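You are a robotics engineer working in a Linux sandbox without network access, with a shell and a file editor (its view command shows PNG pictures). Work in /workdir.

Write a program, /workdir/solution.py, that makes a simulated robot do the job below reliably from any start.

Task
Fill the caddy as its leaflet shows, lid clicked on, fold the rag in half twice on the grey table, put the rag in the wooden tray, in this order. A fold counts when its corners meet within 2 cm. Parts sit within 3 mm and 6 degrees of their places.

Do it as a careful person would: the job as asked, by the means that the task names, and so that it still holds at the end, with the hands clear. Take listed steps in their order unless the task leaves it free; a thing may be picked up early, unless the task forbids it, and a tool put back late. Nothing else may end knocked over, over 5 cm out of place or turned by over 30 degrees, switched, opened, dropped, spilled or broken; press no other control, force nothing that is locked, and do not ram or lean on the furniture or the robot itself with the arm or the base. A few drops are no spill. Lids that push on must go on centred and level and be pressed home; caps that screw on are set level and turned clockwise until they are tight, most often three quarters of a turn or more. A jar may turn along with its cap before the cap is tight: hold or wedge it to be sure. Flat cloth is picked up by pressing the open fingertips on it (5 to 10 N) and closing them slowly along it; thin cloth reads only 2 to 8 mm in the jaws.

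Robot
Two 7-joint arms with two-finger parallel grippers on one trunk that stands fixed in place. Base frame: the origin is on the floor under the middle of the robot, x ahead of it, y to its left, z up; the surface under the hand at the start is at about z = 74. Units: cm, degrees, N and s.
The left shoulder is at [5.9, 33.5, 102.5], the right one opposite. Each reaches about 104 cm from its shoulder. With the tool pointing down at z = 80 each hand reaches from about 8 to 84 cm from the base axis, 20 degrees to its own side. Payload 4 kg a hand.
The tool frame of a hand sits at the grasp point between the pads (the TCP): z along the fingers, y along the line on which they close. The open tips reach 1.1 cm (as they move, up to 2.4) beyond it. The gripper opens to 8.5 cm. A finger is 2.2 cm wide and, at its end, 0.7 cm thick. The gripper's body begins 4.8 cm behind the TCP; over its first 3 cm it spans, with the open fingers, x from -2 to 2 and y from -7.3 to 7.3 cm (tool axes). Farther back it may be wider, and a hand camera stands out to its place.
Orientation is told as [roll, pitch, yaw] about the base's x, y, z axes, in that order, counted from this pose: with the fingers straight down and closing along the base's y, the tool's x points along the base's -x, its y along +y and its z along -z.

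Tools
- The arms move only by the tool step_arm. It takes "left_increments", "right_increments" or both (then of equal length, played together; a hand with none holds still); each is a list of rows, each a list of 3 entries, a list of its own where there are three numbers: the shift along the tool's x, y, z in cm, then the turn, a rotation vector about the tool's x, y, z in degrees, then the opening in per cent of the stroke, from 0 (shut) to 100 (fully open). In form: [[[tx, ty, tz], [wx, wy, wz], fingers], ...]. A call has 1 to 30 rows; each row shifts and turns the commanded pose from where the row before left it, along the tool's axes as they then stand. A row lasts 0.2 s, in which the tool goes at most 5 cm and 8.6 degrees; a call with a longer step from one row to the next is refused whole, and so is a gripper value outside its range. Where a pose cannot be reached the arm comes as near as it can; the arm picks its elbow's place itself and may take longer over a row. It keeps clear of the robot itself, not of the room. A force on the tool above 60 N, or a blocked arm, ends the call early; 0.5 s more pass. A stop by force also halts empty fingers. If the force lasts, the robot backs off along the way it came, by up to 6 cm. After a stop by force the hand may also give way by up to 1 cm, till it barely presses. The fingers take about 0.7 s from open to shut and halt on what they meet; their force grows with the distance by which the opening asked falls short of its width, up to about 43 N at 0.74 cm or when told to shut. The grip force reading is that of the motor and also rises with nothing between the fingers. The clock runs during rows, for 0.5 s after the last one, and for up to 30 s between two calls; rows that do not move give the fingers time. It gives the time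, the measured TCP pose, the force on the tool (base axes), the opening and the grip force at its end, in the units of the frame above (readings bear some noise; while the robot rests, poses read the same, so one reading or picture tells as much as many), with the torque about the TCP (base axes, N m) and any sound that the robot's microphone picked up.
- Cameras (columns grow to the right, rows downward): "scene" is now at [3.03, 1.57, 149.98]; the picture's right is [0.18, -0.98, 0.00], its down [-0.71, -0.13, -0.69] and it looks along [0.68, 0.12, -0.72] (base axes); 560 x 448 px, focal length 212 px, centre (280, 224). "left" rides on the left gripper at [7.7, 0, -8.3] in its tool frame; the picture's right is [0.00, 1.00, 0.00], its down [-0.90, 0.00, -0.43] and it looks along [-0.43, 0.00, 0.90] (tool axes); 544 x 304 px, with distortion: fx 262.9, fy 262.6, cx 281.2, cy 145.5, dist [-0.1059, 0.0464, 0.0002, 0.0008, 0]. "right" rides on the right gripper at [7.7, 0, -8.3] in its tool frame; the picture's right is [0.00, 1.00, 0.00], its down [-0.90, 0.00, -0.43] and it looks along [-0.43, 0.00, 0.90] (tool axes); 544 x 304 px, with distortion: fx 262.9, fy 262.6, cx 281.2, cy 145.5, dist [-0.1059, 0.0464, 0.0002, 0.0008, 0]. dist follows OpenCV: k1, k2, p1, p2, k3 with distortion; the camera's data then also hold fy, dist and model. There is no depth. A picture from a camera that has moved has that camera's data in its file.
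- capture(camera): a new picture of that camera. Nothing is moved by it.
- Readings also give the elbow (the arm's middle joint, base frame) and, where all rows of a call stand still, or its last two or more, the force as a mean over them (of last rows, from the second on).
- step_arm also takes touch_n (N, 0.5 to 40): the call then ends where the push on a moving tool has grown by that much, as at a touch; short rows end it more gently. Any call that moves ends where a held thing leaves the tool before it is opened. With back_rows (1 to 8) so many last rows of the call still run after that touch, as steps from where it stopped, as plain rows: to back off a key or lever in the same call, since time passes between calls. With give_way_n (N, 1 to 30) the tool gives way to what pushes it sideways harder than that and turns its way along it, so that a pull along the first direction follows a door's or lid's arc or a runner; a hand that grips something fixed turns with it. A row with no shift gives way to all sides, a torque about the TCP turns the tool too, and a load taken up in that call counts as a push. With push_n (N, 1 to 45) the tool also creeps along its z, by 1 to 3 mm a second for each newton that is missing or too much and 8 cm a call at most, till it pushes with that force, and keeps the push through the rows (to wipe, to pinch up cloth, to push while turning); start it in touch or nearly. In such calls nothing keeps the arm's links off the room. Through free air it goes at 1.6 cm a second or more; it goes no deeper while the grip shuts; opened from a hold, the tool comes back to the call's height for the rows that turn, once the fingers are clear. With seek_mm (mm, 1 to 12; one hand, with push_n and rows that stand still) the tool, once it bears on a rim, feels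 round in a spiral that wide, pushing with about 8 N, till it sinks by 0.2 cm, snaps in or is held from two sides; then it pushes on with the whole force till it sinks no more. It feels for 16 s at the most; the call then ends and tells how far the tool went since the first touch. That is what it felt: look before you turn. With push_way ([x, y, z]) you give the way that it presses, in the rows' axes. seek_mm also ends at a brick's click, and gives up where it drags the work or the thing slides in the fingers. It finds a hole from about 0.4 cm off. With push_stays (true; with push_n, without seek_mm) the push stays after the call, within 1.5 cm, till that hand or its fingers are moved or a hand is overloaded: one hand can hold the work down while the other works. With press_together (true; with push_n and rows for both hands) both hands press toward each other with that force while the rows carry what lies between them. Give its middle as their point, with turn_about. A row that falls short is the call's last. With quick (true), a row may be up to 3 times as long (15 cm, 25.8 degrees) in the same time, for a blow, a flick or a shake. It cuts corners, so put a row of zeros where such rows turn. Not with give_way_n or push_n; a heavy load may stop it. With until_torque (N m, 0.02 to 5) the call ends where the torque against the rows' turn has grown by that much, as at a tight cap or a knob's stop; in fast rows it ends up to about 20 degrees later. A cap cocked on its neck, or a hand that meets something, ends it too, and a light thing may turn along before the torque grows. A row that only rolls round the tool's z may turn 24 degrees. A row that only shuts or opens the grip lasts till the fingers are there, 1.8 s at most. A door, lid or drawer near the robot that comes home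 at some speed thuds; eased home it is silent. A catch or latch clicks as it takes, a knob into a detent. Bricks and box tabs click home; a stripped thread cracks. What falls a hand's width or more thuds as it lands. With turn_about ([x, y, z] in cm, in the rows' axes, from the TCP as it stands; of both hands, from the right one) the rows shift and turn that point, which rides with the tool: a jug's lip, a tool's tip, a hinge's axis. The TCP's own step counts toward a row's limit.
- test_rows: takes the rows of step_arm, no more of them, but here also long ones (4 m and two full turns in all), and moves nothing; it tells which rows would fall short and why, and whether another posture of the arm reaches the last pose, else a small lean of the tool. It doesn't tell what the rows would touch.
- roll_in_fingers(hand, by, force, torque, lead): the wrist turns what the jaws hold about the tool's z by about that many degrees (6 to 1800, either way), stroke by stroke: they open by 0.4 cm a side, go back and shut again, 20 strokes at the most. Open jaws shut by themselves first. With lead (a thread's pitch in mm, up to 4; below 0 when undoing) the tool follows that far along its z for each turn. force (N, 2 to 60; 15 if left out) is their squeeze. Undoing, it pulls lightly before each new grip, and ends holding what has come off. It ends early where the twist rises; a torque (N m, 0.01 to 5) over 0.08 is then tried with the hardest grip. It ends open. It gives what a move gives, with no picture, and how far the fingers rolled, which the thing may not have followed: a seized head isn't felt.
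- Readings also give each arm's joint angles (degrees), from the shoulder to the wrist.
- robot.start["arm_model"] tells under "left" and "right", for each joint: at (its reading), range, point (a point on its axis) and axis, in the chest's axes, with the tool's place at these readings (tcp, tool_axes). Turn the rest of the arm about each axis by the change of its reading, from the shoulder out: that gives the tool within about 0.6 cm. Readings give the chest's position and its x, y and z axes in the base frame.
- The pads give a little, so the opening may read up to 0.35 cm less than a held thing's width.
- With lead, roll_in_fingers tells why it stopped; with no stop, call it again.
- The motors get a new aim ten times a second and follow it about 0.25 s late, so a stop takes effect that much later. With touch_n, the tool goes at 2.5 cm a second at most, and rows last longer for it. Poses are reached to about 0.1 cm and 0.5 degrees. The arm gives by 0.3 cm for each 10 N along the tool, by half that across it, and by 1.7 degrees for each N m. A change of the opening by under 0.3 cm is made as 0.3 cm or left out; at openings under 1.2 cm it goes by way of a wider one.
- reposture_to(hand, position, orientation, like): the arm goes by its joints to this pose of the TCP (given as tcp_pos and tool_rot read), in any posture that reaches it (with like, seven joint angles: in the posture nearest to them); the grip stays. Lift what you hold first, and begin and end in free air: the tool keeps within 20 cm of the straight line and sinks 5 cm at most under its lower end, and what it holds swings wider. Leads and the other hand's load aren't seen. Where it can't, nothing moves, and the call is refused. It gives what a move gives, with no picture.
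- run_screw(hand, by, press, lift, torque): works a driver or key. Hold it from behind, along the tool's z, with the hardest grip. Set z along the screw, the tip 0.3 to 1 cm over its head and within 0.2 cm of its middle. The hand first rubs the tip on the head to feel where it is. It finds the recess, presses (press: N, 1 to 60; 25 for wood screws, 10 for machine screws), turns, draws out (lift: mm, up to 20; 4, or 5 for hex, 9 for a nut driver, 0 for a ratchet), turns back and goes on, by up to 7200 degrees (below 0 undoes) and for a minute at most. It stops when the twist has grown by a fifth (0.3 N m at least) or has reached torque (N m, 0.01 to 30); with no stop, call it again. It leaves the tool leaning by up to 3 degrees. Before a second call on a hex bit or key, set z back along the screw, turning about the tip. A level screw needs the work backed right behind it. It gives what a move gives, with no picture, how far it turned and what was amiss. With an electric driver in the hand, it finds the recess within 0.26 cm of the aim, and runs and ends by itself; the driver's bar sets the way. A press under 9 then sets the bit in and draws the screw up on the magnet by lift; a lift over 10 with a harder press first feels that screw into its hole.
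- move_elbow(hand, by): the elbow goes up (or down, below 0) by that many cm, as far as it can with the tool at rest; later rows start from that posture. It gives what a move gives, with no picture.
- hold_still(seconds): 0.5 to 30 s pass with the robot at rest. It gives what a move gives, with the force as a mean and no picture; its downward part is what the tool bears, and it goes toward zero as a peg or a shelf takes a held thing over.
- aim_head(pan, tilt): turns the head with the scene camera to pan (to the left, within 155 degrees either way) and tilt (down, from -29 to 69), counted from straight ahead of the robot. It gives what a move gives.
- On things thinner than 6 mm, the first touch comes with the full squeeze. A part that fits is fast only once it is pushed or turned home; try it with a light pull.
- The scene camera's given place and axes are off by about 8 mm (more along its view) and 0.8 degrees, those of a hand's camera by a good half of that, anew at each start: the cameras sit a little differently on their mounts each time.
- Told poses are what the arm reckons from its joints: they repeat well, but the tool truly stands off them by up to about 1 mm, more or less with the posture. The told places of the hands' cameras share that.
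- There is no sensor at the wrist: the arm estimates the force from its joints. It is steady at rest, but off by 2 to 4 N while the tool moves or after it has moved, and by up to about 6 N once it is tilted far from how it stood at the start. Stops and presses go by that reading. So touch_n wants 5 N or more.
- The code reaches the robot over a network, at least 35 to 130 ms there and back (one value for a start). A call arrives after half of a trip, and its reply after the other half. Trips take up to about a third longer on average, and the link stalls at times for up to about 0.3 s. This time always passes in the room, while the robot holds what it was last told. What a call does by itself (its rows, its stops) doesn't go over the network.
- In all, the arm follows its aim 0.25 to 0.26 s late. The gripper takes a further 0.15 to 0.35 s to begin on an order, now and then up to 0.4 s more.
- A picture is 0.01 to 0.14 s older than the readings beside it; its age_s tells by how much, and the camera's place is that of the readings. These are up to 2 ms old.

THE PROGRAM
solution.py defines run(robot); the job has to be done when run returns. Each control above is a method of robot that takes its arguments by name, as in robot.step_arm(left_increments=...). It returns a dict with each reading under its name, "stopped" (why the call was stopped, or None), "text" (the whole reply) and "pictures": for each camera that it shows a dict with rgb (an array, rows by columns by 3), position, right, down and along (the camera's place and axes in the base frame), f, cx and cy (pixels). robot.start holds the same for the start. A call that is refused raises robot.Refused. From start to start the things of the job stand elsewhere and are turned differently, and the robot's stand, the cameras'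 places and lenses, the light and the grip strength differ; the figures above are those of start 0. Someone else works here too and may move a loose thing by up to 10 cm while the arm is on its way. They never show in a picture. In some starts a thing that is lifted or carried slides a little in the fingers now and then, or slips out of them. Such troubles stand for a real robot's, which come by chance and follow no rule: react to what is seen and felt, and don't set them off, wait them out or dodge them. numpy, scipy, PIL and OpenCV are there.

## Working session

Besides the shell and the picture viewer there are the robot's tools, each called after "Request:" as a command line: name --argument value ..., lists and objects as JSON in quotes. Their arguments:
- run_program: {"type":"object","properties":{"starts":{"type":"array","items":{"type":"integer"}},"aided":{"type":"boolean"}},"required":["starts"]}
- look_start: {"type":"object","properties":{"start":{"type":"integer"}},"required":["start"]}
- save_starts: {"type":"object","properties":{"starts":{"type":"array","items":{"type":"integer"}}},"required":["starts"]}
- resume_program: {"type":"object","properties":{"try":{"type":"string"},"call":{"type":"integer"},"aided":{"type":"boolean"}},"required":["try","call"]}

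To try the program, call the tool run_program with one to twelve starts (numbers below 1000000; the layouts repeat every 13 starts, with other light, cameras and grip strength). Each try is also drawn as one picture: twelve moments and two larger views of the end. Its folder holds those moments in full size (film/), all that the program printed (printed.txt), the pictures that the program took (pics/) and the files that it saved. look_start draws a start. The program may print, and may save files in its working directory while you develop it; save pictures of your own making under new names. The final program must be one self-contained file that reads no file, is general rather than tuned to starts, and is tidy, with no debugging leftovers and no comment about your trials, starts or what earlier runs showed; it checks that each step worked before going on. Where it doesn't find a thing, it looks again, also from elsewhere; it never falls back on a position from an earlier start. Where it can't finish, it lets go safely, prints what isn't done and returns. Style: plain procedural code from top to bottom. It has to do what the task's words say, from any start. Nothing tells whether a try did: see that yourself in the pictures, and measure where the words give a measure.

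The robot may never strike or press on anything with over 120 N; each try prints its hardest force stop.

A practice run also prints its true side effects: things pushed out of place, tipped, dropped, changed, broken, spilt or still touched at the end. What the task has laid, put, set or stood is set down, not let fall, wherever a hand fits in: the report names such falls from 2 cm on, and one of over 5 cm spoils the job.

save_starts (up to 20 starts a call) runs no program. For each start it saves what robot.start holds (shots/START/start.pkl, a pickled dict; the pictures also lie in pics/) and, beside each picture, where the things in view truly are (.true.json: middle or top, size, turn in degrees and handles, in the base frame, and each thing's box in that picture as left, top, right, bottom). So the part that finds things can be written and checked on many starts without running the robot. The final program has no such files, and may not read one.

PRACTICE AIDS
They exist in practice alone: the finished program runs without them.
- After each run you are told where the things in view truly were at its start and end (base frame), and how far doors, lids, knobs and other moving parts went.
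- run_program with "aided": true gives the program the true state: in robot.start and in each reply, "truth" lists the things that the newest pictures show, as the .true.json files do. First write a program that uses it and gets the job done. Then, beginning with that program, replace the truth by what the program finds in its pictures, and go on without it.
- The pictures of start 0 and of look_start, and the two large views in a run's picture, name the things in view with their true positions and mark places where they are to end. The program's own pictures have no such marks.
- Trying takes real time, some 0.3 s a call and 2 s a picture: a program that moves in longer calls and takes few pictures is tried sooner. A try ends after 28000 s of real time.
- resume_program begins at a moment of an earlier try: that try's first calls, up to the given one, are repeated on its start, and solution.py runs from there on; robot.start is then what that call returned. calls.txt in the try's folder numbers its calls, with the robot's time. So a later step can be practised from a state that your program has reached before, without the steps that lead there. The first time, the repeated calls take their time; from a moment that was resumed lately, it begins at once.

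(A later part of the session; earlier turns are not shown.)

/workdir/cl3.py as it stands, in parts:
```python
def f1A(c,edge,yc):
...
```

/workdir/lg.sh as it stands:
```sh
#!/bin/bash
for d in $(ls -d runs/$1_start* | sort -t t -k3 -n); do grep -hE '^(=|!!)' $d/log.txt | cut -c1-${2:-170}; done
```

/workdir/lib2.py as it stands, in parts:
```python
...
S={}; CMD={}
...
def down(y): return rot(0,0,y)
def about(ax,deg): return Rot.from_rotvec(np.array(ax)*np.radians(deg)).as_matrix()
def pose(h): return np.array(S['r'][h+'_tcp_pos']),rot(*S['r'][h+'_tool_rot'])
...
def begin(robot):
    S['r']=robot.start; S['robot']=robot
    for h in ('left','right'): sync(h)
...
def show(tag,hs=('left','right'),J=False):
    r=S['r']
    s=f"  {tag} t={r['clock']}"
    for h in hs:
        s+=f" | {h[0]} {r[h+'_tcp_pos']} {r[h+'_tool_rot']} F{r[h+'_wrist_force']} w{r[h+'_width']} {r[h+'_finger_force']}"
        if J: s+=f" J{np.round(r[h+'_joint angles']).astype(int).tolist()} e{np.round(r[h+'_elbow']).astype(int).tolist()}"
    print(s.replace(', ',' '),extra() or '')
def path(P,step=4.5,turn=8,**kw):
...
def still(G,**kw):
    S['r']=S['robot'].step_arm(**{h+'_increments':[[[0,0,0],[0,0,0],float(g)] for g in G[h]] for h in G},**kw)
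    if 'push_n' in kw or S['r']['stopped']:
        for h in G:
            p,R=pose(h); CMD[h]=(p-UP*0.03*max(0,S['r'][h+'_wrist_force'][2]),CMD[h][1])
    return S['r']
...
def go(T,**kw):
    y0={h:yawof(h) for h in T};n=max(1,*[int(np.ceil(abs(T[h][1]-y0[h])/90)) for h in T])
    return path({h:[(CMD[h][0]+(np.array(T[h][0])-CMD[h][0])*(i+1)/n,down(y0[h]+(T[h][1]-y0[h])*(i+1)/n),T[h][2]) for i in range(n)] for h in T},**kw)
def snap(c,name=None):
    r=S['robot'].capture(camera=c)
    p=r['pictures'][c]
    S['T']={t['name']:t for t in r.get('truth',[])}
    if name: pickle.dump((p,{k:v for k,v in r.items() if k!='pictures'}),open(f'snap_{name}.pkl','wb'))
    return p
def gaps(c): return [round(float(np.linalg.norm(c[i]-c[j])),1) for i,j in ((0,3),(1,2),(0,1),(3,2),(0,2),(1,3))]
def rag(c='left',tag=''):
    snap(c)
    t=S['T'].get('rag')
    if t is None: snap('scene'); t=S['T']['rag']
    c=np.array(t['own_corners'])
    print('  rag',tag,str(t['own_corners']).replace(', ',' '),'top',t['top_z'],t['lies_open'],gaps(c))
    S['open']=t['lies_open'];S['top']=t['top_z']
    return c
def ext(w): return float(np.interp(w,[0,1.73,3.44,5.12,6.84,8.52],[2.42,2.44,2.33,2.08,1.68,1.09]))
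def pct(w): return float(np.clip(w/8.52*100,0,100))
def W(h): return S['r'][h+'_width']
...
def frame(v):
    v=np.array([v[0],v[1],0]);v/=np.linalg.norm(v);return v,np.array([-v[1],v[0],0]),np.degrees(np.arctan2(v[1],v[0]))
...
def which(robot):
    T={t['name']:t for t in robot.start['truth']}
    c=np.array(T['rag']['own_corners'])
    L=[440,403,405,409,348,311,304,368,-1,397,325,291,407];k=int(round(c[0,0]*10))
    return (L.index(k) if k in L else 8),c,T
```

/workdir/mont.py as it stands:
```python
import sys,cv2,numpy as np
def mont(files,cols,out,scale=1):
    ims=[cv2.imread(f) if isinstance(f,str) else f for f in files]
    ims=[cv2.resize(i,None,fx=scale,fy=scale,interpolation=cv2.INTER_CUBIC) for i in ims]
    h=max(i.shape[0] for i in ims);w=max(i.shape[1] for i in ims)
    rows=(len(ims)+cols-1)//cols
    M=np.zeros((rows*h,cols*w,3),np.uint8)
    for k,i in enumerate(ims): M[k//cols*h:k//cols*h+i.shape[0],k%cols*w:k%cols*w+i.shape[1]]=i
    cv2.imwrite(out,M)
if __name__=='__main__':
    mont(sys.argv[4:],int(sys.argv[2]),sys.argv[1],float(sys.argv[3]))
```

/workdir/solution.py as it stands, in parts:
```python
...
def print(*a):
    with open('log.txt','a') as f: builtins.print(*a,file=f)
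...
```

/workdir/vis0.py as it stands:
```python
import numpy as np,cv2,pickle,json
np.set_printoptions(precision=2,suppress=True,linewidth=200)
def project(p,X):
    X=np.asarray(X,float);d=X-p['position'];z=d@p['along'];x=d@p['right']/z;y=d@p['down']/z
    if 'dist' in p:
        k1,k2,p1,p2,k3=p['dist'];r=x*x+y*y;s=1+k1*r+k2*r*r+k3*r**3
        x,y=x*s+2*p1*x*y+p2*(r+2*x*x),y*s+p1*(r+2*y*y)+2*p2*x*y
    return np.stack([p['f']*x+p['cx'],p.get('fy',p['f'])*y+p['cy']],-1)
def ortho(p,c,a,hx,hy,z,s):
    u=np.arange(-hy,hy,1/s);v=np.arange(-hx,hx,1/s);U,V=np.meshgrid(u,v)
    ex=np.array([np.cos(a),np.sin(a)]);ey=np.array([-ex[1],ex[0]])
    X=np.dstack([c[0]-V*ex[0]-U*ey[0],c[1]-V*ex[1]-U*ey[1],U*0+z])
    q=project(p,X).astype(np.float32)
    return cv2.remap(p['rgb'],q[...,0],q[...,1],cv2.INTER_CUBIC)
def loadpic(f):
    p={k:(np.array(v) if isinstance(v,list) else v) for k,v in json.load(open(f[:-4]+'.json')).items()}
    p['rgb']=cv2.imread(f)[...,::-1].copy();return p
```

```bash
cd /workdir; ./lg.sh 015; echo; ./lg.sh 017; echo; tail -n 25 runs/017_start*/solution.py | head -30; ls runs/017_start*; nproc; free -g; python3 -c "import mujoco; print(mujoco.__version__)"; pip list 2>/dev/null | head -50
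```

```text
== start 0
= hang1 (+0.5 +15.4 -0.2) (-0.0 +14.5 +0.2) (-0.8 -15.4 -0.1) (+0.3 -14.6 -0.1) z -17.1
!! None ['right hand out of reach, approached as far as the arm can: row 22 (row 22: joint 4 at its end (1 is at the sho']
!! None ['right hand out of reach, approached as far as the arm can: row 2 (row 2: joint 4 at its end (1 is at the shoul']
!! None ['right hand out of reach, approached as far as the arm can: row 2 (row 2: joint 4 at its end (1 is at the shoul']
= fold1B [0.2, 0.2] [-1.1  0.8 -0.2] [-1.1  0.5 -0.1] 75.6
= hang [0.89, 0.4] [0.89, 0.4] (-1.3 +0.9 -0.4) (-2.0 +0.1 +1.3) (+1.7 -1.4 -0.2) (+1.6 +0.4 -0.6) z -13.5
= laid (-0.7 +0.8 +0.2) (+0.9 -0.6 +0.2) (+0.3 -1.1 -0.3) (-0.5 +0.8 -0.0) 2.1
!! None ['right hand out of reach, approached as far as the arm can: row 3 (row 3: joint 4 at its end (1 is at the shoul']
!! None ['right hand out of reach, approached as far as the arm can: row 2 (row 2: joint 4 at its end (1 is at the shoul']
= end  (-0.7 +0.7 +0.2) (+0.9 -0.6 +0.2) (+0.3 -1.1 -0.3) (-0.5 +0.9 -0.0) MAX 2.1 top 77.5 0.29 at [ 5.5 -7.4  0.4]
== start 1
!! None ['left hand out of reach, approached as far as the arm can: row 13 (row 13: joint 4 at its end (1 is at the shou']
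= hang1 (+0.7 +15.3 +0.7) (-1.4 +14.4 +1.4) (-0.3 -15.2 -0.9) (+1.0 -14.5 -1.0) z -17.6
= fold1B [0.2, 0.32] [-0.8 -0.2 -0.2] [-0.9  0.1 -0.1] 75.6
= hang [1.0, 0.65] [1.0, 0.36] (-4.2 +4.4 -2.1) (-0.6 -3.8 +3.6) (+3.1 -3.2 +0.6) (+1.6 +2.6 -2.1) z -13.8
= laid (-3.7 +2.8 -0.0) (+3.7 -4.7 +0.1) (+2.1 -3.5 -0.0) (-2.0 +5.3 -0.0) 11.5
= end  (-4.0 +3.0 -0.0) (+4.5 -5.5 +0.1) (+1.9 -3.1 -0.0) (-2.3 +5.6 -0.0) MAX 13.0 top 77.2 0.33 at [ 4.1 -4.1  0.1]
== start 4
= hang1 (+0.9 +16.0 +0.8) (-0.5 +13.8 +0.7) (-0.7 -15.9 -0.8) (+0.3 -13.9 -0.7) z -16.2
= fold1B [0.22, 0.22] [-2.1  0.9 -0.2] [-2.1  0.4  0. ] 75.9
= hang [0.32, 0.83] [0.32, 0.79] (-1.2 +1.0 -2.7) (-1.0 -0.4 +0.8) (+1.8 -1.4 +1.5) (+0.3 +0.7 +0.5) z -12.3
= laid (-2.7 +0.6 -0.1) (+0.7 -0.9 +0.2) (+1.3 -0.8 -0.1) (+0.5 +1.2 +0.0) 4.2
= end  (-2.6 +0.7 -0.1) (+0.7 -0.9 +0.3) (+1.3 -0.9 -0.1) (+0.5 +1.1 -0.0) MAX 4.2 top 77.8 0.29 at [ 6.  -8.3  0.2]
== start 6
= hang1 (+0.3 +15.5 +0.1) (-0.7 +14.4 +0.5) (-0.8 -15.4 -0.3) (+1.2 -14.5 -0.3) z -17.0
= fold1B [0.2, 0.23] [-0.9 -0.1 -0.2] [-0.9  0.2 -0.1] 75.5
= hang [0.79, 0.43] [0.76, 0.43] (-1.1 +0.5 -0.8) (-0.9 +0.1 +0.9) (+1.9 -1.2 +0.6) (+0.2 +0.6 -0.8) z -13.3
= laid (-0.9 -0.4 -0.2) (+0.7 -0.7 +0.3) (+0.8 -0.4 -0.2) (-0.7 +1.6 -0.0) 2.7
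= end  (-0.9 -0.3 -0.2) (+0.7 -0.8 +0.3) (+0.8 -0.4 -0.2) (-0.6 +1.6 -0.0) MAX 2.7 top 77.2 0.26 at [ 5.  -7.2  0.2]
== start 10
= hang1 (+0.5 +15.9 +0.5) (-1.3 +14.0 +0.7) (-0.7 -15.9 -0.5) (+1.4 -14.1 -0.5) z -16.5
= fold1B [0.19, 0.32] [-1.8  0.5 -0.2] [-1.8  0.2  0. ] 75.8
= hang [0.59, 0.73] [0.41, 0.35] (-1.3 +0.2 -2.4) (-1.3 -0.8 +1.0) (+2.9 -0.6 +1.1) (-0.4 +1.2 +0.3) z -12.6
= laid (-3.3 +0.4 -0.1) (-0.0 -0.7 +0.2) (+3.6 -1.1 -0.1) (-0.1 +1.3 -0.1) 7.1
= end  (-3.3 +0.4 -0.1) (-0.0 -0.7 +0.2) (+3.6 -1.1 -0.1) (-0.1 +1.3 -0.1) MAX 7.1 top 76.9 0.29 at [ 6.5 -9.   0.2]
== start 13
!! None ['right hand out of reach, approached as far as the arm can: row 2 (row 2: joint 4, 6 at its end (1 is at the sh']
= fold1A [0.29, 0.19] [-0.6  0.8  0.1] [-0.2  0.6  0.2] 75.5
= hang [0.45, 0.38] [0.26, 0.38] (-3.5 -0.8 +0.7) (+1.9 -0.2 +0.2) (+1.9 +1.4 -2.4) (-0.4 -0.4 +1.3) z -16.4
= laid (+0.0 -1.4 +0.0) (+0.8 -0.1 +0.0) (-2.0 +1.9 +0.0) (+1.1 -0.5 +0.0) 3.9
!! None ['right hand out of reach, approached as far as the arm can: row 4 (row 4: joint 4 at its end (1 is at the shoul']
!! None ['right hand out of reach, approached as far as the arm can: row 2 (row 2: joint 4 at its end (1 is at the shoul']
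= end  (-0.0 -1.4 +0.0) (+0.8 -0.1 +0.0) (-1.9 +1.9 +0.0) (+1.2 -0.5 +0.0) MAX 3.9 top 76.4 0.29 at [ 4.5 -5.1  0.1]
== start 14
= fold1A [0.25, 0.21] [-1.   0.7  0.1] [-0.4  0.6  0.2] 75.5
= hang [0.32, 0.51] [0.29, 0.47] (-1.4 -0.2 -0.3) (+0.8 -0.5 +1.0) (+1.0 -0.6 -0.5) (-0.5 +1.3 -0.1) z -16.6
= laid (-0.8 -0.5 -0.0) (+1.8 -0.6 -0.0) (-0.6 +0.1 -0.0) (-0.4 +1.1 +0.2) 2.8
= end  (-0.8 -0.5 -0.0) (+1.8 -0.6 -0.0) (-0.6 +0.1 -0.0) (-0.4 +1.1 +0.2) MAX 2.8 top 77.2 0.26 at [ 5.  -5.5  0.1]
== start 17
= fold1A [0.24, 0.19] [-0.7  1.3  0.1] [-0.5  0.6  0.2] 75.5
= hang [0.51, 0.64] [0.51, 0.64] (-2.0 +0.5 -0.3) (+1.5 -1.8 +1.3) (+1.2 -0.3 -0.8) (-0.7 +1.6 -0.3) z -16.3
= laid (-0.9 -0.2 +0.0) (+1.6 -1.3 -0.1) (-0.5 +0.2 -0.1) (-0.2 +1.3 +0.1) 3.2
= end  (-0.9 -0.2 +0.0) (+1.6 -1.3 -0.1) (-0.5 +0.2 -0.1) (-0.2 +1.3 +0.1) MAX 3.2 top 77.1 0.27 at [ 5.  -5.2  0.2]
== start 19
= fold1A [0.24, 0.24] [-0.5  1.2  0.1] [-0.5  0.5  0.2] 75.5
= hang [0.32, 0.77] [0.27, 0.77] (-2.7 +0.0 -0.3) (+2.4 -0.6 +0.7) (+2.2 +0.1 -0.5) (-1.8 +0.5 +0.2) z -16.4
= laid (-0.5 -0.3 +0.2) (+1.0 -0.4 -0.1) (-0.7 +0.1 -0.1) (+0.1 +0.6 +0.1) 1.8
= end  (-0.6 -0.3 +0.2) (+1.0 -0.4 -0.1) (-0.6 +0.1 -0.1) (+0.1 +0.6 +0.1) MAX 1.8 top 76.6 0.27 at [ 5.  -5.9  0.2]
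== start 23
= fold1A [0.24, 0.28] [-0.7  0.8  0.1] [-0.3  0.6  0.2] 75.5
= hang [0.68, 0.36] [0.24, 0.36] (-1.8 -0.7 +0.5) (+1.3 -0.3 +0.7) (+1.7 +1.2 -2.0) (-1.1 -0.2 +0.8) z -16.8
= laid (-0.1 -0.9 +0.0) (+1.1 -0.2 -0.1) (-1.9 +1.6 -0.1) (+1.0 -0.4 +0.0) 3.5
= end  (-0.1 -0.9 +0.0) (+1.1 -0.2 -0.1) (-1.9 +1.6 -0.1) (+1.0 -0.4 +0.0) MAX 3.5 top 76.5 0.28 at [ 4.8 -5.3  0.2]

== start 1 {'inner': 0.6, 'w': 4.5}
= fold1A [0.48, 0.4] [-0.4  0.9  0.1] [-0.4  0.8  0.2] 75.4 open side 3.8
= in [2.  1.9 1.9 2. ] [0.4, 0.32] [0.2, 0.32] 
= hang (-2.5 +1.0 -0.5) (+1.1 -0.8 +1.2) (+1.1 -0.4 -0.6) (+0.3 +0.1 -0.1) z -16.4
= end  (-1.3 +0.0 +0.0) (+1.6 +0.2 +0.0) (-0.1 +0.8 +0.0) (-0.1 -1.0 +0.0) MAX 2.9 top 77.5 0.26
== start 2 {'inner': 0.6, 'w': 4.5}
= fold1A [0.26, 0.23] [-0.7  0.7  0.1] [-0.2  0.7  0.2] 75.5 open side 3.8
= in [1.8 1.8 1.9 2.1] [0.23, 0.26] [0.23, 0.23] 
= hang (-2.6 -1.0 +0.0) (+2.3 +0.5 +0.4) (+1.7 +1.0 -0.3) (-1.4 -0.6 -0.1) z -16.5
= end  (-0.3 -1.0 -0.0) (+0.5 +0.5 -0.0) (-0.2 +1.0 +0.1) (-0.1 -0.3 -0.0) MAX 2.0 top 76.1 0.28
== start 3 {'inner': 0.9, 'w': 4.5}
= fold1A [0.29, 0.2] [-0.6  0.8  0.1] [-0.3  0.8  0.2] 75.5 open side 3.7
= in [2.1 2.  2.  2.1] [0.29, 0.36] [0.23, 0.36] 
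= hang (-3.1 +0.1 -0.3) (+2.7 -0.5 +0.8) (+2.7 -0.3 -0.5) (-2.2 +0.7 -0.1) z -16.2
= end  (-0.4 -1.1 +0.0) (+0.7 +1.7 +0.0) (-0.4 -0.1 +0.0) (+0.0 -0.5 +0.0) MAX 3.0 top 76.8 0.25
== start 4 {'inner': 0.9, 'w': 4.5}
= fold1A [0.22, 0.25] [-0.7  0.8  0.2] [-0.3  0.6  0.2] 75.5 open side 4.0
= in [1.7 2.1 2.1 1.7] [0.22, 0.29] [0.14, 0.25] 
= hang (-1.7 -0.8 +0.0) (+1.3 +1.4 +0.2) (+1.2 +0.4 -0.2) (-0.9 -1.1 +0.0) z -16.6
= end  (-0.3 -1.2 +0.1) (+0.4 +1.8 -0.0) (-0.3 +0.4 -0.0) (+0.1 -1.0 -0.0) MAX 3.1 top 77.2 0.27
== start 5 {'inner': 1.2, 'w': 4.5}
= fold1A [0.29, 0.24] [-0.6  0.9  0.1] [-0.2  0.7  0.2] 75.5 open side 3.9
= in [2.1 2.4 2.1 1.8] [0.79, 0.29] [0.67, 0.24] 
= hang (-1.5 -6.4 +1.0) (+0.1 -6.2 +2.2) (+5.4 +6.9 -1.5) (-4.0 +5.7 -1.5) z -17.4
= end  (+2.3 -8.2 -0.1) (+4.1 -8.5 -0.1) (-3.6 +6.2 -0.1) (-2.8 +10.4 +0.2) MAX 20.1 top 77.8 0.35
== start 6 {'inner': 0.9, 'w': 5.2}
= fold1A [0.23, 0.2] [-0.7  0.7  0.1] [-0.3  0.6  0.2] 75.4 open side 4.0
= in [2.3 2.4 2.4 2.5] [0.13, 0.33] [0.13, 0.33] 
= hang (-3.2 -0.5 -0.1) (+1.4 +0.6 +0.2) (+1.9 -0.7 -0.2) (-0.0 +0.7 +0.1) z -16.3
= end  (-0.4 -0.7 +0.1) (+0.6 +0.2 -0.2) (-0.3 -0.4 -0.1) (+0.1 +1.0 +0.1) MAX 1.8 top 77.3 0.26
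== start 7 {'gap': 0.9}
= fold1A [0.23, 0.23] [-0.6  0.8  0.1] [-0.2  0.6  0.2] 75.5 open side 4.0
!! stopped in row 3 (right hand): the held thing left the tool; the commanded pose is now the measured one ['stopped in row 3 (right hand): the held thing left the tool; 
= in [2.3 2.2 2.  2.3] [0.96, 0.81] [0.83, 0.75] 
= hang (-13.9 +0.1 +0.0) (+13.0 -0.5 +0.1) (+13.8 -0.2 -0.1) (-13.0 +0.6 -0.1) z -18.8
= end  (-1.8 +11.8 +0.0) (+1.4 -11.2 +0.1) (+2.2 -11.4 -0.1) (-1.8 +10.8 -0.1) MAX 23.7 top 79.3 0.28
== start 9 {'gap': 0.9}
= fold1A [0.24, 0.24] [-0.6  0.8  0.1] [-0.3  0.6  0.2] 75.5 open side 4.1
!! stopped in row 6 (right hand): the held thing left the tool; the commanded pose is now the measured one ['stopped in row 6 (right hand): the held thing left the tool; 
= in [1.9 1.9 1.4 1.9] [0.96, 1.2] [0.8, 1.2] 
= hang (-3.4 -0.2 +0.0) (+3.1 -1.1 +0.0) (+3.5 +1.1 +0.0) (-3.2 +0.2 +0.0) z -18.9
= end  (+1.0 -3.2 -0.3) (+0.6 -1.9 -0.3) (-2.1 +4.4 -0.3) (+0.4 +0.9 +0.9) MAX 8.2 top 77.2 0.3
== start 10 {'gap': 0.7}
= fold1A [0.19, 0.19] [-0.6  1.   0.1] [-0.4  0.6  0.2] 75.5 open side 4.0
= in [2.3 2.4 2.4 2. ] [0.57, 0.57] [0.49, 0.51] 
= hang (-2.9 -0.4 +0.0) (+1.4 -0.6 +0.7) (+1.6 -0.5 -0.6) (-0.1 +1.4 -0.1) z -17.1
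!! stopped in row 16 (right hand): the held thing left the tool; the commanded pose is now the measured one ['stopped in row 16 (right hand): the held thing left the tool
= end  (-4.8 -2.2 -0.1) (+4.0 -0.1 +0.2) (+4.9 +0.2 -0.1) (-4.2 +2.2 -0.1) MAX 9.9 top 79.3 0.27
== start 11 {'gap': 0.7}
= fold1A [0.32, 0.4] [-0.6  0.9  0.1] [-0.4  0.8  0.2] 75.4 open side 4.0
= in [2.1 2.1 2.2 2.1] [0.8, 0.72] [0.64, 0.6] 
= hang (-2.5 -0.5 -0.1) (+1.3 -0.5 +0.8) (+1.5 -0.6 -0.4) (-0.4 +1.6 -0.2) z -17.0
!! stopped in row 11 (right hand): the held thing left the tool; the commanded pose is now the measured one ['stopped in row 11 (right hand): the held thing left the tool
= end  (-2.2 -1.4 -0.0) (+1.0 -0.1 +0.1) (+2.1 -0.7 -0.0) (-0.8 +2.3 -0.0) MAX 4.4 top 79.0 0.15
== start 12 {'w': 7, 'gap': 1.0}
= fold1A [0.25, 0.45] [-0.5  0.8  0.2] [-0.3  0.8  0.2] 75.4 open side 3.9
!! stopped in row 3 (right hand): the held thing left the tool; the commanded pose is now the measured one ['stopped in row 3 (right hand): the held thing left the tool; 
= in [3. 3. 3. 3.] [1.0, 1.32] [0.95, 1.12] 
= hang (-13.0 -1.3 +0.0) (+12.4 +0.7 +0.1) (+13.1 +1.1 -0.1) (-12.5 -0.4 -0.1) z -18.8
!! stopped in row 16 (left hand): the held thing left the tool; the commanded pose is now the measured one ['stopped in row 16 (left hand): the held thing left the tool; 
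= end  (+7.7 -3.9 -0.3) (-1.2 -0.9 +1.9) (-5.0 +2.6 +1.0) (-1.5 +2.0 -2.6) MAX 14.3 top 7.6 0.34
== start 17 {'w': 7, 'gap': 1.0}
= fold1A [0.24, 0.19] [-0.7  0.9  0.1] [-0.2  0.6  0.2] 75.4 open side 4.0
!! stopped in row 3 (right hand): the held thing left the tool; the commanded pose is now the measured one ['stopped in row 3 (right hand): the held thing left the tool; 
= in [3.2 3.1 3.  3. ] [0.88, 0.83] [0.83, 0.8] 
= hang (-12.3 -1.1 +0.0) (+11.5 +0.5 +0.1) (+12.3 +0.9 -0.1) (-11.5 -0.3 -0.1) z -18.8
= end  (-4.4 +7.5 -0.0) (+3.6 -6.9 +0.1) (+4.2 -6.8 -0.0) (-3.3 +6.2 -0.0) MAX 16.7 top 79.3 0.19

==> runs/017_start1/solution.py <==
    path({h:[(tcp(G[h],R[h],w)+12*UP+(10 if h=='left' else 0)*ey,R[h],g)] for h in G});snap('right','above')
    path({h:[(tcp(G[h],R[h],w)+12*UP,R[h],g),(tcp(G[h],R[h],w)+1*UP,R[h],g)] for h in G});show('above',J=True)
    gp=pct(gap)
    still({h:[g]*8 for h in G},push_n=n);show('push')
    still({h:list(np.linspace(g,gp,12))+[gp,gp] for h in G},push_n=n);show('shut');ws=[W(h) for h in G]
    c1=rag('right');sg=-np.sign((c-c.mean(0))@ey)
    C=(G['left']+G['right'])/2;S['axis']=ex
    carry(G,R,C,[(C[0],C[1],4,0,0)],g=gp,step=.7);snap('right');carry(G,R,C,[(C[0]-3,C[1],19,0,0)],g=gp,step=2)
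    c2=rag('right','hang');print('= in',sg*((c1-c)@ey),ws,[W(h) for h in G],'\n= hang',rel(c2,-ey),'z %.1f'%(c2[:,2].mean()-93))
    T=90-a;L=18;yc=min(yc,3)
    carry(G,R,C,[(edge-3,yc,L+1,T,0)],g=gp,step=2,turn=5);show('out',J=True)
    carry(G,R,C,[(edge-3,yc,10,T,0),(edge+6,yc,8,T,0),(edge+L-3,yc,4.5,T,tilt*.7),(edge+L+1.5,yc,1.2,T,tilt)],g=gp,step=1.5);show('laid',J=True)
    f=np.array([1.,0,0])
    release(list(G))
    c=rag('left','end');print('= end ',rel(c,f),'MAX',max(gaps(c)),'top',S['top'],S['open'])
    return c
def run(robot):
    import os
    begin(robot);k=int(os.getcwd().split('start')[-1])
    s,c,T=which(robot)
    edge=T['grey table']['top'][0]-29;yc=T['grey table']['top'][1]
    kw={1:dict(inner=.6,w=4.5),2:dict(inner=.6,w=4.5),3:dict(inner=.9,w=4.5),4:dict(inner=.9,w=4.5),5:dict(inner=1.2,w=4.5),6:dict(inner=.9,w=5.2),
        7:dict(gap=.9),9:dict(gap=.9),10:dict(gap=.7),11:dict(gap=.7),12:dict(w=7,gap=1.),17:dict(w=7,gap=1.)}[k]
    print('== start',k,kw)
    c=f1A(c,edge,yc);c=f2(c,edge,yc,**kw)

==> runs/017_start10/solution.py <==
    path({h:[(tcp(G[h],R[h],w)+12*UP+(10 if h=='left' else 0)*ey,R[h],g)] for h in G});snap('right','above')
    path({h:[(tcp(G[h],R[h],w)+12*UP,R[h],g),(tcp(G[h],R[h],w)+1*UP,R[h],g)] for h in G});show('above',J=True)
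runs/017_start1:
calls.txt
film
film.png
log.txt
pics
printed.txt
snap_above.pkl
solution.py

runs/017_start10:
calls.txt
film
film.png
log.txt
pics
printed.txt
snap_above.pkl
solution.py

runs/017_start11:
calls.txt
film
film.png
log.txt
pics
printed.txt
snap_above.pkl
solution.py

runs/017_start12:
calls.txt
film
film.png
log.txt
pics
printed.txt
snap_above.pkl
solution.py

runs/017_start17:
calls.txt
film
film.png
log.txt
pics
printed.txt
snap_above.pkl
solution.py

runs/017_start2:
calls.txt
film
film.png
log.txt
pics
printed.txt
snap_above.pkl
solution.py

runs/017_start3:
calls.txt
film
film.png
log.txt
pics
printed.txt
snap_above.pkl
solution.py

runs/017_start4:
calls.txt
film
film.png
log.txt
pics
printed.txt
snap_above.pkl
solution.py

runs/017_start5:
calls.txt
film
film.png
log.txt
pics
printed.txt
snap_above.pkl
solution.py

runs/017_start6:
calls.txt
film
film.png
log.txt
pics
printed.txt
snap_above.pkl
solution.py

runs/017_start7:
calls.txt
film
film.png
log.txt
pics
printed.txt
snap_above.pkl
solution.py

runs/017_start9:
calls.txt
film
film.png
log.txt
pics
printed.txt
snap_above.pkl
solution.py
2
               total        used        free      shared  buff/cache   available
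Mem:               3           0           3           0           0           3
Swap:              0           0           0
3.10.0
```

```bash
cd /workdir; cat cl4.py; cat main.py; ./lg.sh 018 200 | grep -v fold1A
```

```text
def classic(c,edge,yc,d=4.5,w=4.5,io=1.8,ic=2.3,tilt=15,zb=1.4,zr=2.,back=.8):
    e=c[0]+c[3]-c[1]-c[2];ex,ey,a=frame([e[1],-e[0]]);m=(c[0]+c[3])/2;m[2]=74;s=(c[1]+c[2])/2;s[2]=74
    R={'left':about(ey,6)@down(a+180),'right':about(ey,-6)@down(a)}
    G={'right':m+io*ex-d*ey,'left':m+(14.6-ic)*ex-d*ey};g=pct(w)
    go({'right':(G['right']-24*ey-3*ex+18*UP,a+360,g),'left':(G['left']+18*UP,a+180,g)})
    ws=grab(G,R,w);C=(G['left']+G['right'])/2;S['axis']=ex
    B=np.array([-ey,ex,UP])
    def held(c): 
        p,Rr=pose('right');t=p+2.42*Rr[:,2]
        return ' '.join(str(B@(c[i]-t)) for i in (0,3))
    def st(tag):
        c=rag('right');print('= '+tag,' '.join(str(B@(x-s)) for x in c),max(gaps(c)),S['top']);return c
    print('= pinch',ws,held(rag('right')))
    L=(m-s)@ey;U=L/2-d-1.4;f=-ey
    def P(u,z,t=0): return (*(C+(u-d)*f)[:2],z,0,t)
    carry(G,R,C,[P(d+1.4,2)]+[P(L/2-(U-.8)*np.cos(t),.8+(U-.8)*np.sin(t)) for t in np.radians([30,60,90])],step=1.5);show('top',J=True)
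    print('= top',[W(h) for h in G],held(rag('right')))
    ue=L-d-1.4-back
    carry(G,R,C,[P(L/2-(U-.8)*np.cos(t),.8+(U-.8)*np.sin(t)) for t in np.radians([120,145])]+[P(ue,zr)],step=1.2);show('laid',J=True)
    st('laid')
    carry(G,R,C,[P(ue+.7,zr)]*3,g=pct(2));carry(G,R,C,[P(ue+2,zr)]*3,g=pct(5));st('open')
    def Q(u,z,t,wd):
        Rs={h:about(ex,t)@R[h] for h in G};o={}
        for h in G:
            y=Rs[h][:,1]*np.sign(Rs[h][:,1]@f)
            o[h]=(G[h]+(u-d)*f+z*UP+y*wd/2-ext(wd)*Rs[h][:,2],Rs[h],pct(wd))
        return o
    def sweep(L,**kw):
        qs=[Q(*x) for x in L];path({h:[q[h] for q in qs] for h in G},**kw)
    sweep([(ue-1.5,zr,-tilt,6),(ue-1.5,zb,-tilt,6),(ue+3,zb,-tilt,6)],step=.7);st('brush')
    sweep([(ue+7,zb+.3,-tilt,6),(ue+9,zb+2,-tilt,6)],step=.7);show('brushed',J=True)
    path({h:[(CMD[h][0]+UP*8,CMD[h][1],pct(6))] for h in G})
    return st('END')
def run(robot):
    import os
    begin(robot);k=int(os.getcwd().split('start')[-1])
    s,c,T=which(robot)
    edge=T['grey table']['top'][0]-29;yc=T['grey table']['top'][1]
    kw={1:dict(),3:dict(zb=1.),4:dict(zb=2),6:dict(d=3.7),10:dict(d=2.7,w=4.2),11:dict(d=2.,w=4.5)}[k]
    print('== start',k,kw)
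    c=f1A(c,edge,yc);c=classic(c,edge,yc,**kw)
== start 1 {}
= pinch [0.36, 0.32] [-2.4 -1.9  0.1] [-2.7 -1.5 -0.3]
= top [0.36, 0.32] [-2.3 -1.5 -1.3] [-1.2 -1.1 -2.8]
= laid [-9.1  0.2  0.9] [-3.3 -1.4  0.4] [-2.1 -0.8  0.1] [-9.1  0.8  0.8] 7.2 77.4
= open [-9.2  0.4  0.9] [-3.4 -1.5  0.3] [-2.1 -0.9  0.1] [-9.3  1.1  0.7] 7.4 77.8
= brush [-5.3  0.2  0.8] [-2.1 -1.9  0.3] [-0.8 -1.6  0.1] [-5.5  1.1  0.7] 5.4 77.6
= END [-3.7  0.2  1. ] [-2.  -1.9  0.3] [-0.7 -1.6  0.1] [-4.2  1.1  0.7] 4.5 76.6
== start 3 {'zb': 1.0}
= pinch [0.29, 0.44] [-2.6 -1.9 -0.1] [-2.1 -1.3 -0.2]
= top [0.29, 0.4] [-1.9 -1.7 -2. ] [-3.   2.  -6.5]
= laid [-9.2  0.2  1.2] [-2.2 -0.2  0.3] [-1.2  0.   0.1] [-12.6   3.5   0.6] 11.9 77.6
= open [-8.7  0.2  1. ] [-2.2 -0.3  0.3] [-1.2  0.   0.1] [-12.3   3.4   0.5] 11.5 77.4
= brush [-4.4 -0.1  0.7] [ 1.5 -0.5  0.3] [ 2.4 -0.2  0.1] [-8.2  3.4  0.5] 11.2 77.4
= END [-2.1  0.1  1. ] [ 2.5 -1.2  0.3] [ 3.4 -1.   0.1] [-6.2  4.   0.5] 10.8 77.2
== start 4 {'zb': 2}
= pinch [0.25, 0.32] [-2.9 -1.8  0. ] [-3.7 -1.3 -0.2]
= top [0.25, 0.29] [-1.5 -1.8 -2.4] [ -3.6  12.3 -11.9]
= laid [-9.  -0.1  0.5] [-2.8 -1.   0.3] [-1.5 -0.4  0.1] [-16.8  11.9   0.7] 19.7 77.3
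= open [-9.4  0.2  0.7] [-2.9 -1.   0.3] [-1.5 -0.4  0.1] [-16.9  12.    0.6] 19.8 77.2
= brush [-7.6  0.6  0.7] [-2.9 -1.   0.3] [-1.5 -0.4  0.1] [-15.1  13.2   2.2] 19.4 77.0
= END [-6.4  0.5  0.6] [-2.9 -1.   0.3] [-1.5 -0.4  0.1] [-14.2  13.8   2.3] 19.2 77.7
== start 6 {'d': 3.7}
= pinch [0.4, 0.36] [-1.6 -2.  -0.3] [-1.3 -1.4 -0.4]
= top [0.4, 0.36] [-1.1 -2.2 -1.3] [-0.3 -1.4 -1.8]
= laid [-7.2 -0.5  1.2] [-2.7 -0.6  0.3] [-1.5  0.2  0.1] [-6.6  0.2  0.7] 5.9 77.7
= open [-5.8 -0.4  0.8] [-2.7 -0.6  0.2] [-1.5  0.2  0.1] [-4.9 -0.   0.8] 4.4 77.3
= brush [-4.1 -0.3  0.8] [-2.7 -0.6  0.3] [-1.5  0.2  0.1] [-4.9  0.2  0.8] 3.5 77.3
= END [6.7 1.8 0.1] [-2.7 -0.6  0.3] [-1.5  0.2  0.1] [4.8 2.1 0.7] 9.7 76.4
== start 10 {'d': 2.7, 'w': 4.2}
= pinch [0.24, 0.35] [-1.  -2.1 -0.2] [-1.8 -1.4 -0.2]
= top [0.24, 0.35] [-0.3 -1.8 -1.3] [-4.2  1.  -3.5]
= laid [-5.2 -0.2  0.8] [-2.8 -0.4  0.3] [-1.9  0.   0.1] [-4.   2.7  1.1] 3.5 78.4
= open [-5.4  0.6  0.4] [-2.9 -0.4  0.3] [-2.  -0.1  0.1] [-3.9  2.6  0.9] 3.5 78.6
= brush [-3.5  0.4  0.5] [-2.9 -0.4  0.3] [-2.  -0.1  0.1] [-3.9  2.4  0.8] 3.2 79.6
= END [ 4.2 -0.3  1. ] [-2.9 -0.5  0.3] [-2.  -0.1  0.1] [-4.4  1.8  0.7] 8.8 79.4
== start 11 {'d': 2.0, 'w': 4.5}
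= pinch [1.12, 0.52] [-0.4 -1.8 -0.2] [-0.2 -1.8 -0.2]
= top [1.12, 0.28] [-0.3 -1.9 -0.2] [ -5.5  12.9 -12.4]
= laid [-4.5 -0.1  1.7] [-2.6 -0.4  0.3] [-1.5 -0.3  0.1] [-16.   14.7   2. ] 21.0 77.5
= open [-4.  -0.2  0.5] [-2.6 -0.4  0.3] [-1.5 -0.3  0.1] [-15.9  14.7   2.3] 20.9 77.9
= brush [2.8 0.1 0.1] [-2.6 -0.4  0.3] [-1.5 -0.3  0.1] [-14.1  15.1   1.9] 22.7 77.3
= END [2.8 0.1 0.1] [-2.6 -0.4  0.3] [-1.5 -0.3  0.1] [-14.1  15.1   2. ] 22.7 77.3
```

```bash
cd /workdir; cat > t3.py <<'E'
from vis0 import *
p,r=pickle.load(open('runs/013_start4/snap_top.pkl','rb'))
t=[x for x in r['truth'] if x['name']=='rag'][0];c=np.array(t['own_corners']);print(c,p['position'])
v=c[3]-c[0]+c[2]-c[1];e=c[0]+c[3]-c[1]-c[2];a=np.arctan2(-e[0],e[1])
s=15
o=ortho(p,c.mean(0),a,19,22,74.1,s)
m=(o[...,2].astype(int)-o[...,0]>40)
for y in range(-17,18,2):
    col=np.where(m[:,int((22-y)*s)])[0];print('y',y,'far %.2f near %.2f'%(19-col.min()/s,19-col.max()/s))
for x in range(-14,15,2):
    row=np.where(m[int((19-x)*s)])[0]
    if len(row): print('x',x,'left %.2f right %.2f'%(22-row.min()/s,22-row.max()/s))
import glob
ims=[o[...,::-1]]
for k in (2,4,6):
    p,r=pickle.load(open(f'runs/017_start{k}/snap_above.pkl','rb'));ims.append(p['rgb'][...,::-1])
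from mont import mont
cv2.imwrite('v/a.png',np.hstack([cv2.resize(ims[0],(704,608)),np.vstack(ims[1:3])]))
E
python3 t3.py
```

```text
[[ 34.8  16.9  74.1]
 [ 37.  -19.3  74.1]
 [ 67.1 -18.3  74.1]
 [ 64.8  17.8  74.3]] [ 51.27 -14.41 118.21]
y -17 far 14.13 near 0.80
y -15 far 14.20 near -15.67
y -13 far 14.27 near -15.53
y -11 far 14.27 near -15.27
y -9 far 14.27 near -15.00
y -7 far 14.40 near -14.73
y -5 far 14.73 near -14.60
y -3 far 15.00 near -14.60
y -1 far 15.27 near -14.60
y 1 far 15.27 near -14.53
y 3 far 15.13 near -14.33
y 5 far 14.93 near -14.20
y 7 far 14.73 near -14.20
y 9 far 14.80 near -14.27
y 11 far 14.73 near -14.53
y 13 far 14.80 near -14.73
y 15 far 14.67 near -14.93
y 17 far 14.40 near -15.00
x -14 left 18.13 right -16.67
x -12 left 17.93 right -16.67
x -10 left 17.67 right -16.73
x -8 left 17.53 right -16.73
x -6 left 17.40 right -16.80
x -4 left 17.40 right -16.80
x -2 left 17.33 right -16.87
x 0 left 17.20 right -16.93
x 2 left 17.07 right -17.00
x 4 left 16.80 right -17.07
x 6 left 16.60 right -17.20
x 8 left 16.60 right -17.27
x 10 left 16.60 right -17.40
x 12 left 16.80 right -17.47
x 14 left 17.00 right -17.60
```

View /workdir/v/a.png

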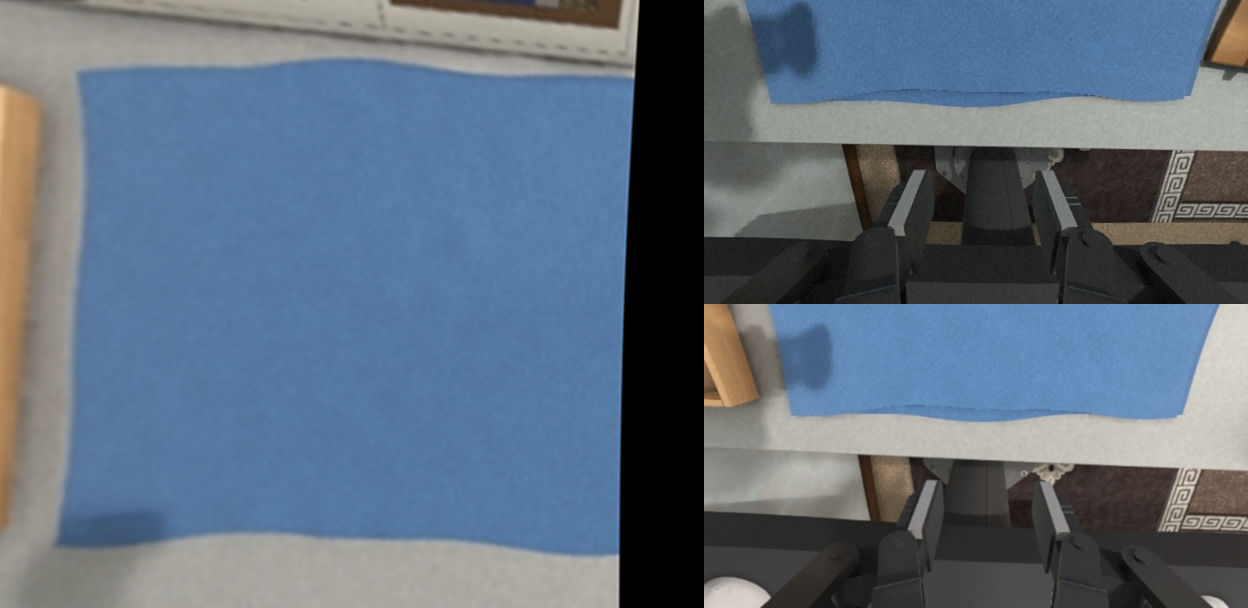

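```bash
cd /workdir; cat > cl5.py <<'E'
def flip(c,edge,yc,near=(-.3,3.1,6),far=(-.3,3.3,6),io=1.5,ic=2.6,lean=10,back=2.6,zr=(1.3,2.),n=7,pull=6):
    e=c[0]+c[3]-c[1]-c[2];ex,ey,a=frame([e[1],-e[0]]);m=c[2].copy();m[2]=74
    V={'left':about(ey,6)@down(a+180),'right':about(ey,-6)@down(a)}
    K={'right':near,'left':far};E={'right':m+io*ex+.05*ey,'left':m+(14.6-ic)*ex+.45*ey}
    G={h:E[h]+ey*(K[h][0]+K[h][1])/2 for h in V};w={h:K[h][1]-K[h][0] for h in V};g={h:pct(w[h]) for h in V}
    R={h:about(ex,K[h][2])@V[h] for h in V}
    go({'right':(G['right']-16*ey-3*ex+20*UP,a+360,g['right']),'left':(G['left']+16*ey+20*UP,a+180,g['left'])})
    def at(h,z): return G[h]+UP*z-R[h][:,2]*ext(w[h])
    path({h:[(at(h,14),R[h],g[h]),(at(h,1.3 if h=='right' else 2.2),R[h],g[h])] for h in G});show('above',J=True)
    still({h:[g[h]]*9 for h in G},push_n=n);show('push');snap('right');snap('left')
    still({h:list(np.linspace(g[h],0,10))+[0,0] for h in G},push_n=n);show('shut');ws=[W(h) for h in G]
    B=np.array([ey,ex,UP])
    def held(c): 
        p,Rr=pose('right');t=p+2.42*Rr[:,2]
        return ' '.join(str(B@(c[i]-t)) for i in (1,2))
    o=f"= pinch {ws} {held(rag('right'))}";snap('left')
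    u0=G['right']@ey
    def P(u,z,t=0,wd=0,zz=0):
        out={}
        for h in G:
            Rt=about(ex,-t)@V[h];q=G[h]+(u-G[h]@ey)*ey+(z+(zz if h=='left' else 0))*UP
            y=Rt[:,1]*np.sign(Rt[:,1]@ey)
            out[h]=(q+y*wd/2-ext(wd)*Rt[:,2],Rt,pct(wd))
        return out
    def sweep(L,**kw):
        qs=[P(*x) for x in L];path({h:[q[h] for q in qs] for h in G},**kw)
    sweep([(u0,2),(u0+3,8),(u0+12-pull,18),(u0+16.5-pull,16.5)],step=1.5);show('top',J=True)
    c=rag('right');snap('left');print(o,'top',[W(h) for h in G],held(c))
    us=(c[0]+c[3])@ey/2;dx=((c[0]+c[3])/2-m)@ex-.15
    for h in G: G[h]=G[h]+dx*ex
    uf=us-17.3;r=17.3-back;dz=zr[1]-zr[0]
    sweep([(uf+r*np.sin(t),zr[0]+r*np.cos(t),lean*t/1.57,0,dz) for t in np.radians([15,35,55,72,82,90])],step=1.2);show('laid',J=True)
    s=(c[0]+c[3])/2;s[2]=74
    def st(tag):
        c=rag('right');print('= '+tag,' '.join(str(B@(x-s)) for x in c),max(gaps(c)),S['top']);return c
    st('laid');snap('left');ue=us-back
    sweep([(ue,zr[0],lean,wd,dz) for wd in (1,2,3,4,5,6,7,7)]);rag('right');snap('left')
    sweep([(ue+1,zr[0]+1,lean,7,dz),(ue+1.5,zr[0]+4,lean,7,dz),(ue-3,zr[0]+12,0,7,dz)],step=1)
    snap('left')
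    return st('END')
E
cat > main.py <<'E'
def run(robot):
    import os
    begin(robot);k=int(os.getcwd().split('start')[-1])
    s,c,T=which(robot)
    edge=T['grey table']['top'][0]-29;yc=T['grey table']['top'][1]
    kw={1:dict(),4:dict(),5:dict(near=(-.3,3.6,5),far=(-.3,3.8,5)),6:dict(near=(-.5,2.7,7),far=(-.5,3,7)),
        7:dict(near=(.4,3.1,3),far=(.4,3.6,0)),10:dict(near=(.4,3.6,3),far=(.4,4.2,0)),11:dict(near=(.9,3.6,0),far=(.9,4.2,0)),2:dict(near=(-.3,3.1,10),far=(-.3,3.3,10))}[k]
    print('== start',k,kw)
    c=f1A(c,edge,yc);c=flip(c,edge,yc,**kw)
E
cat lib2.py cloth.py cl2.py cl3.py cl5.py main.py > solution.py; python3 mock.py 1 4
```

```text
mock ok 1 50.8
mock ok 4 50.8
```

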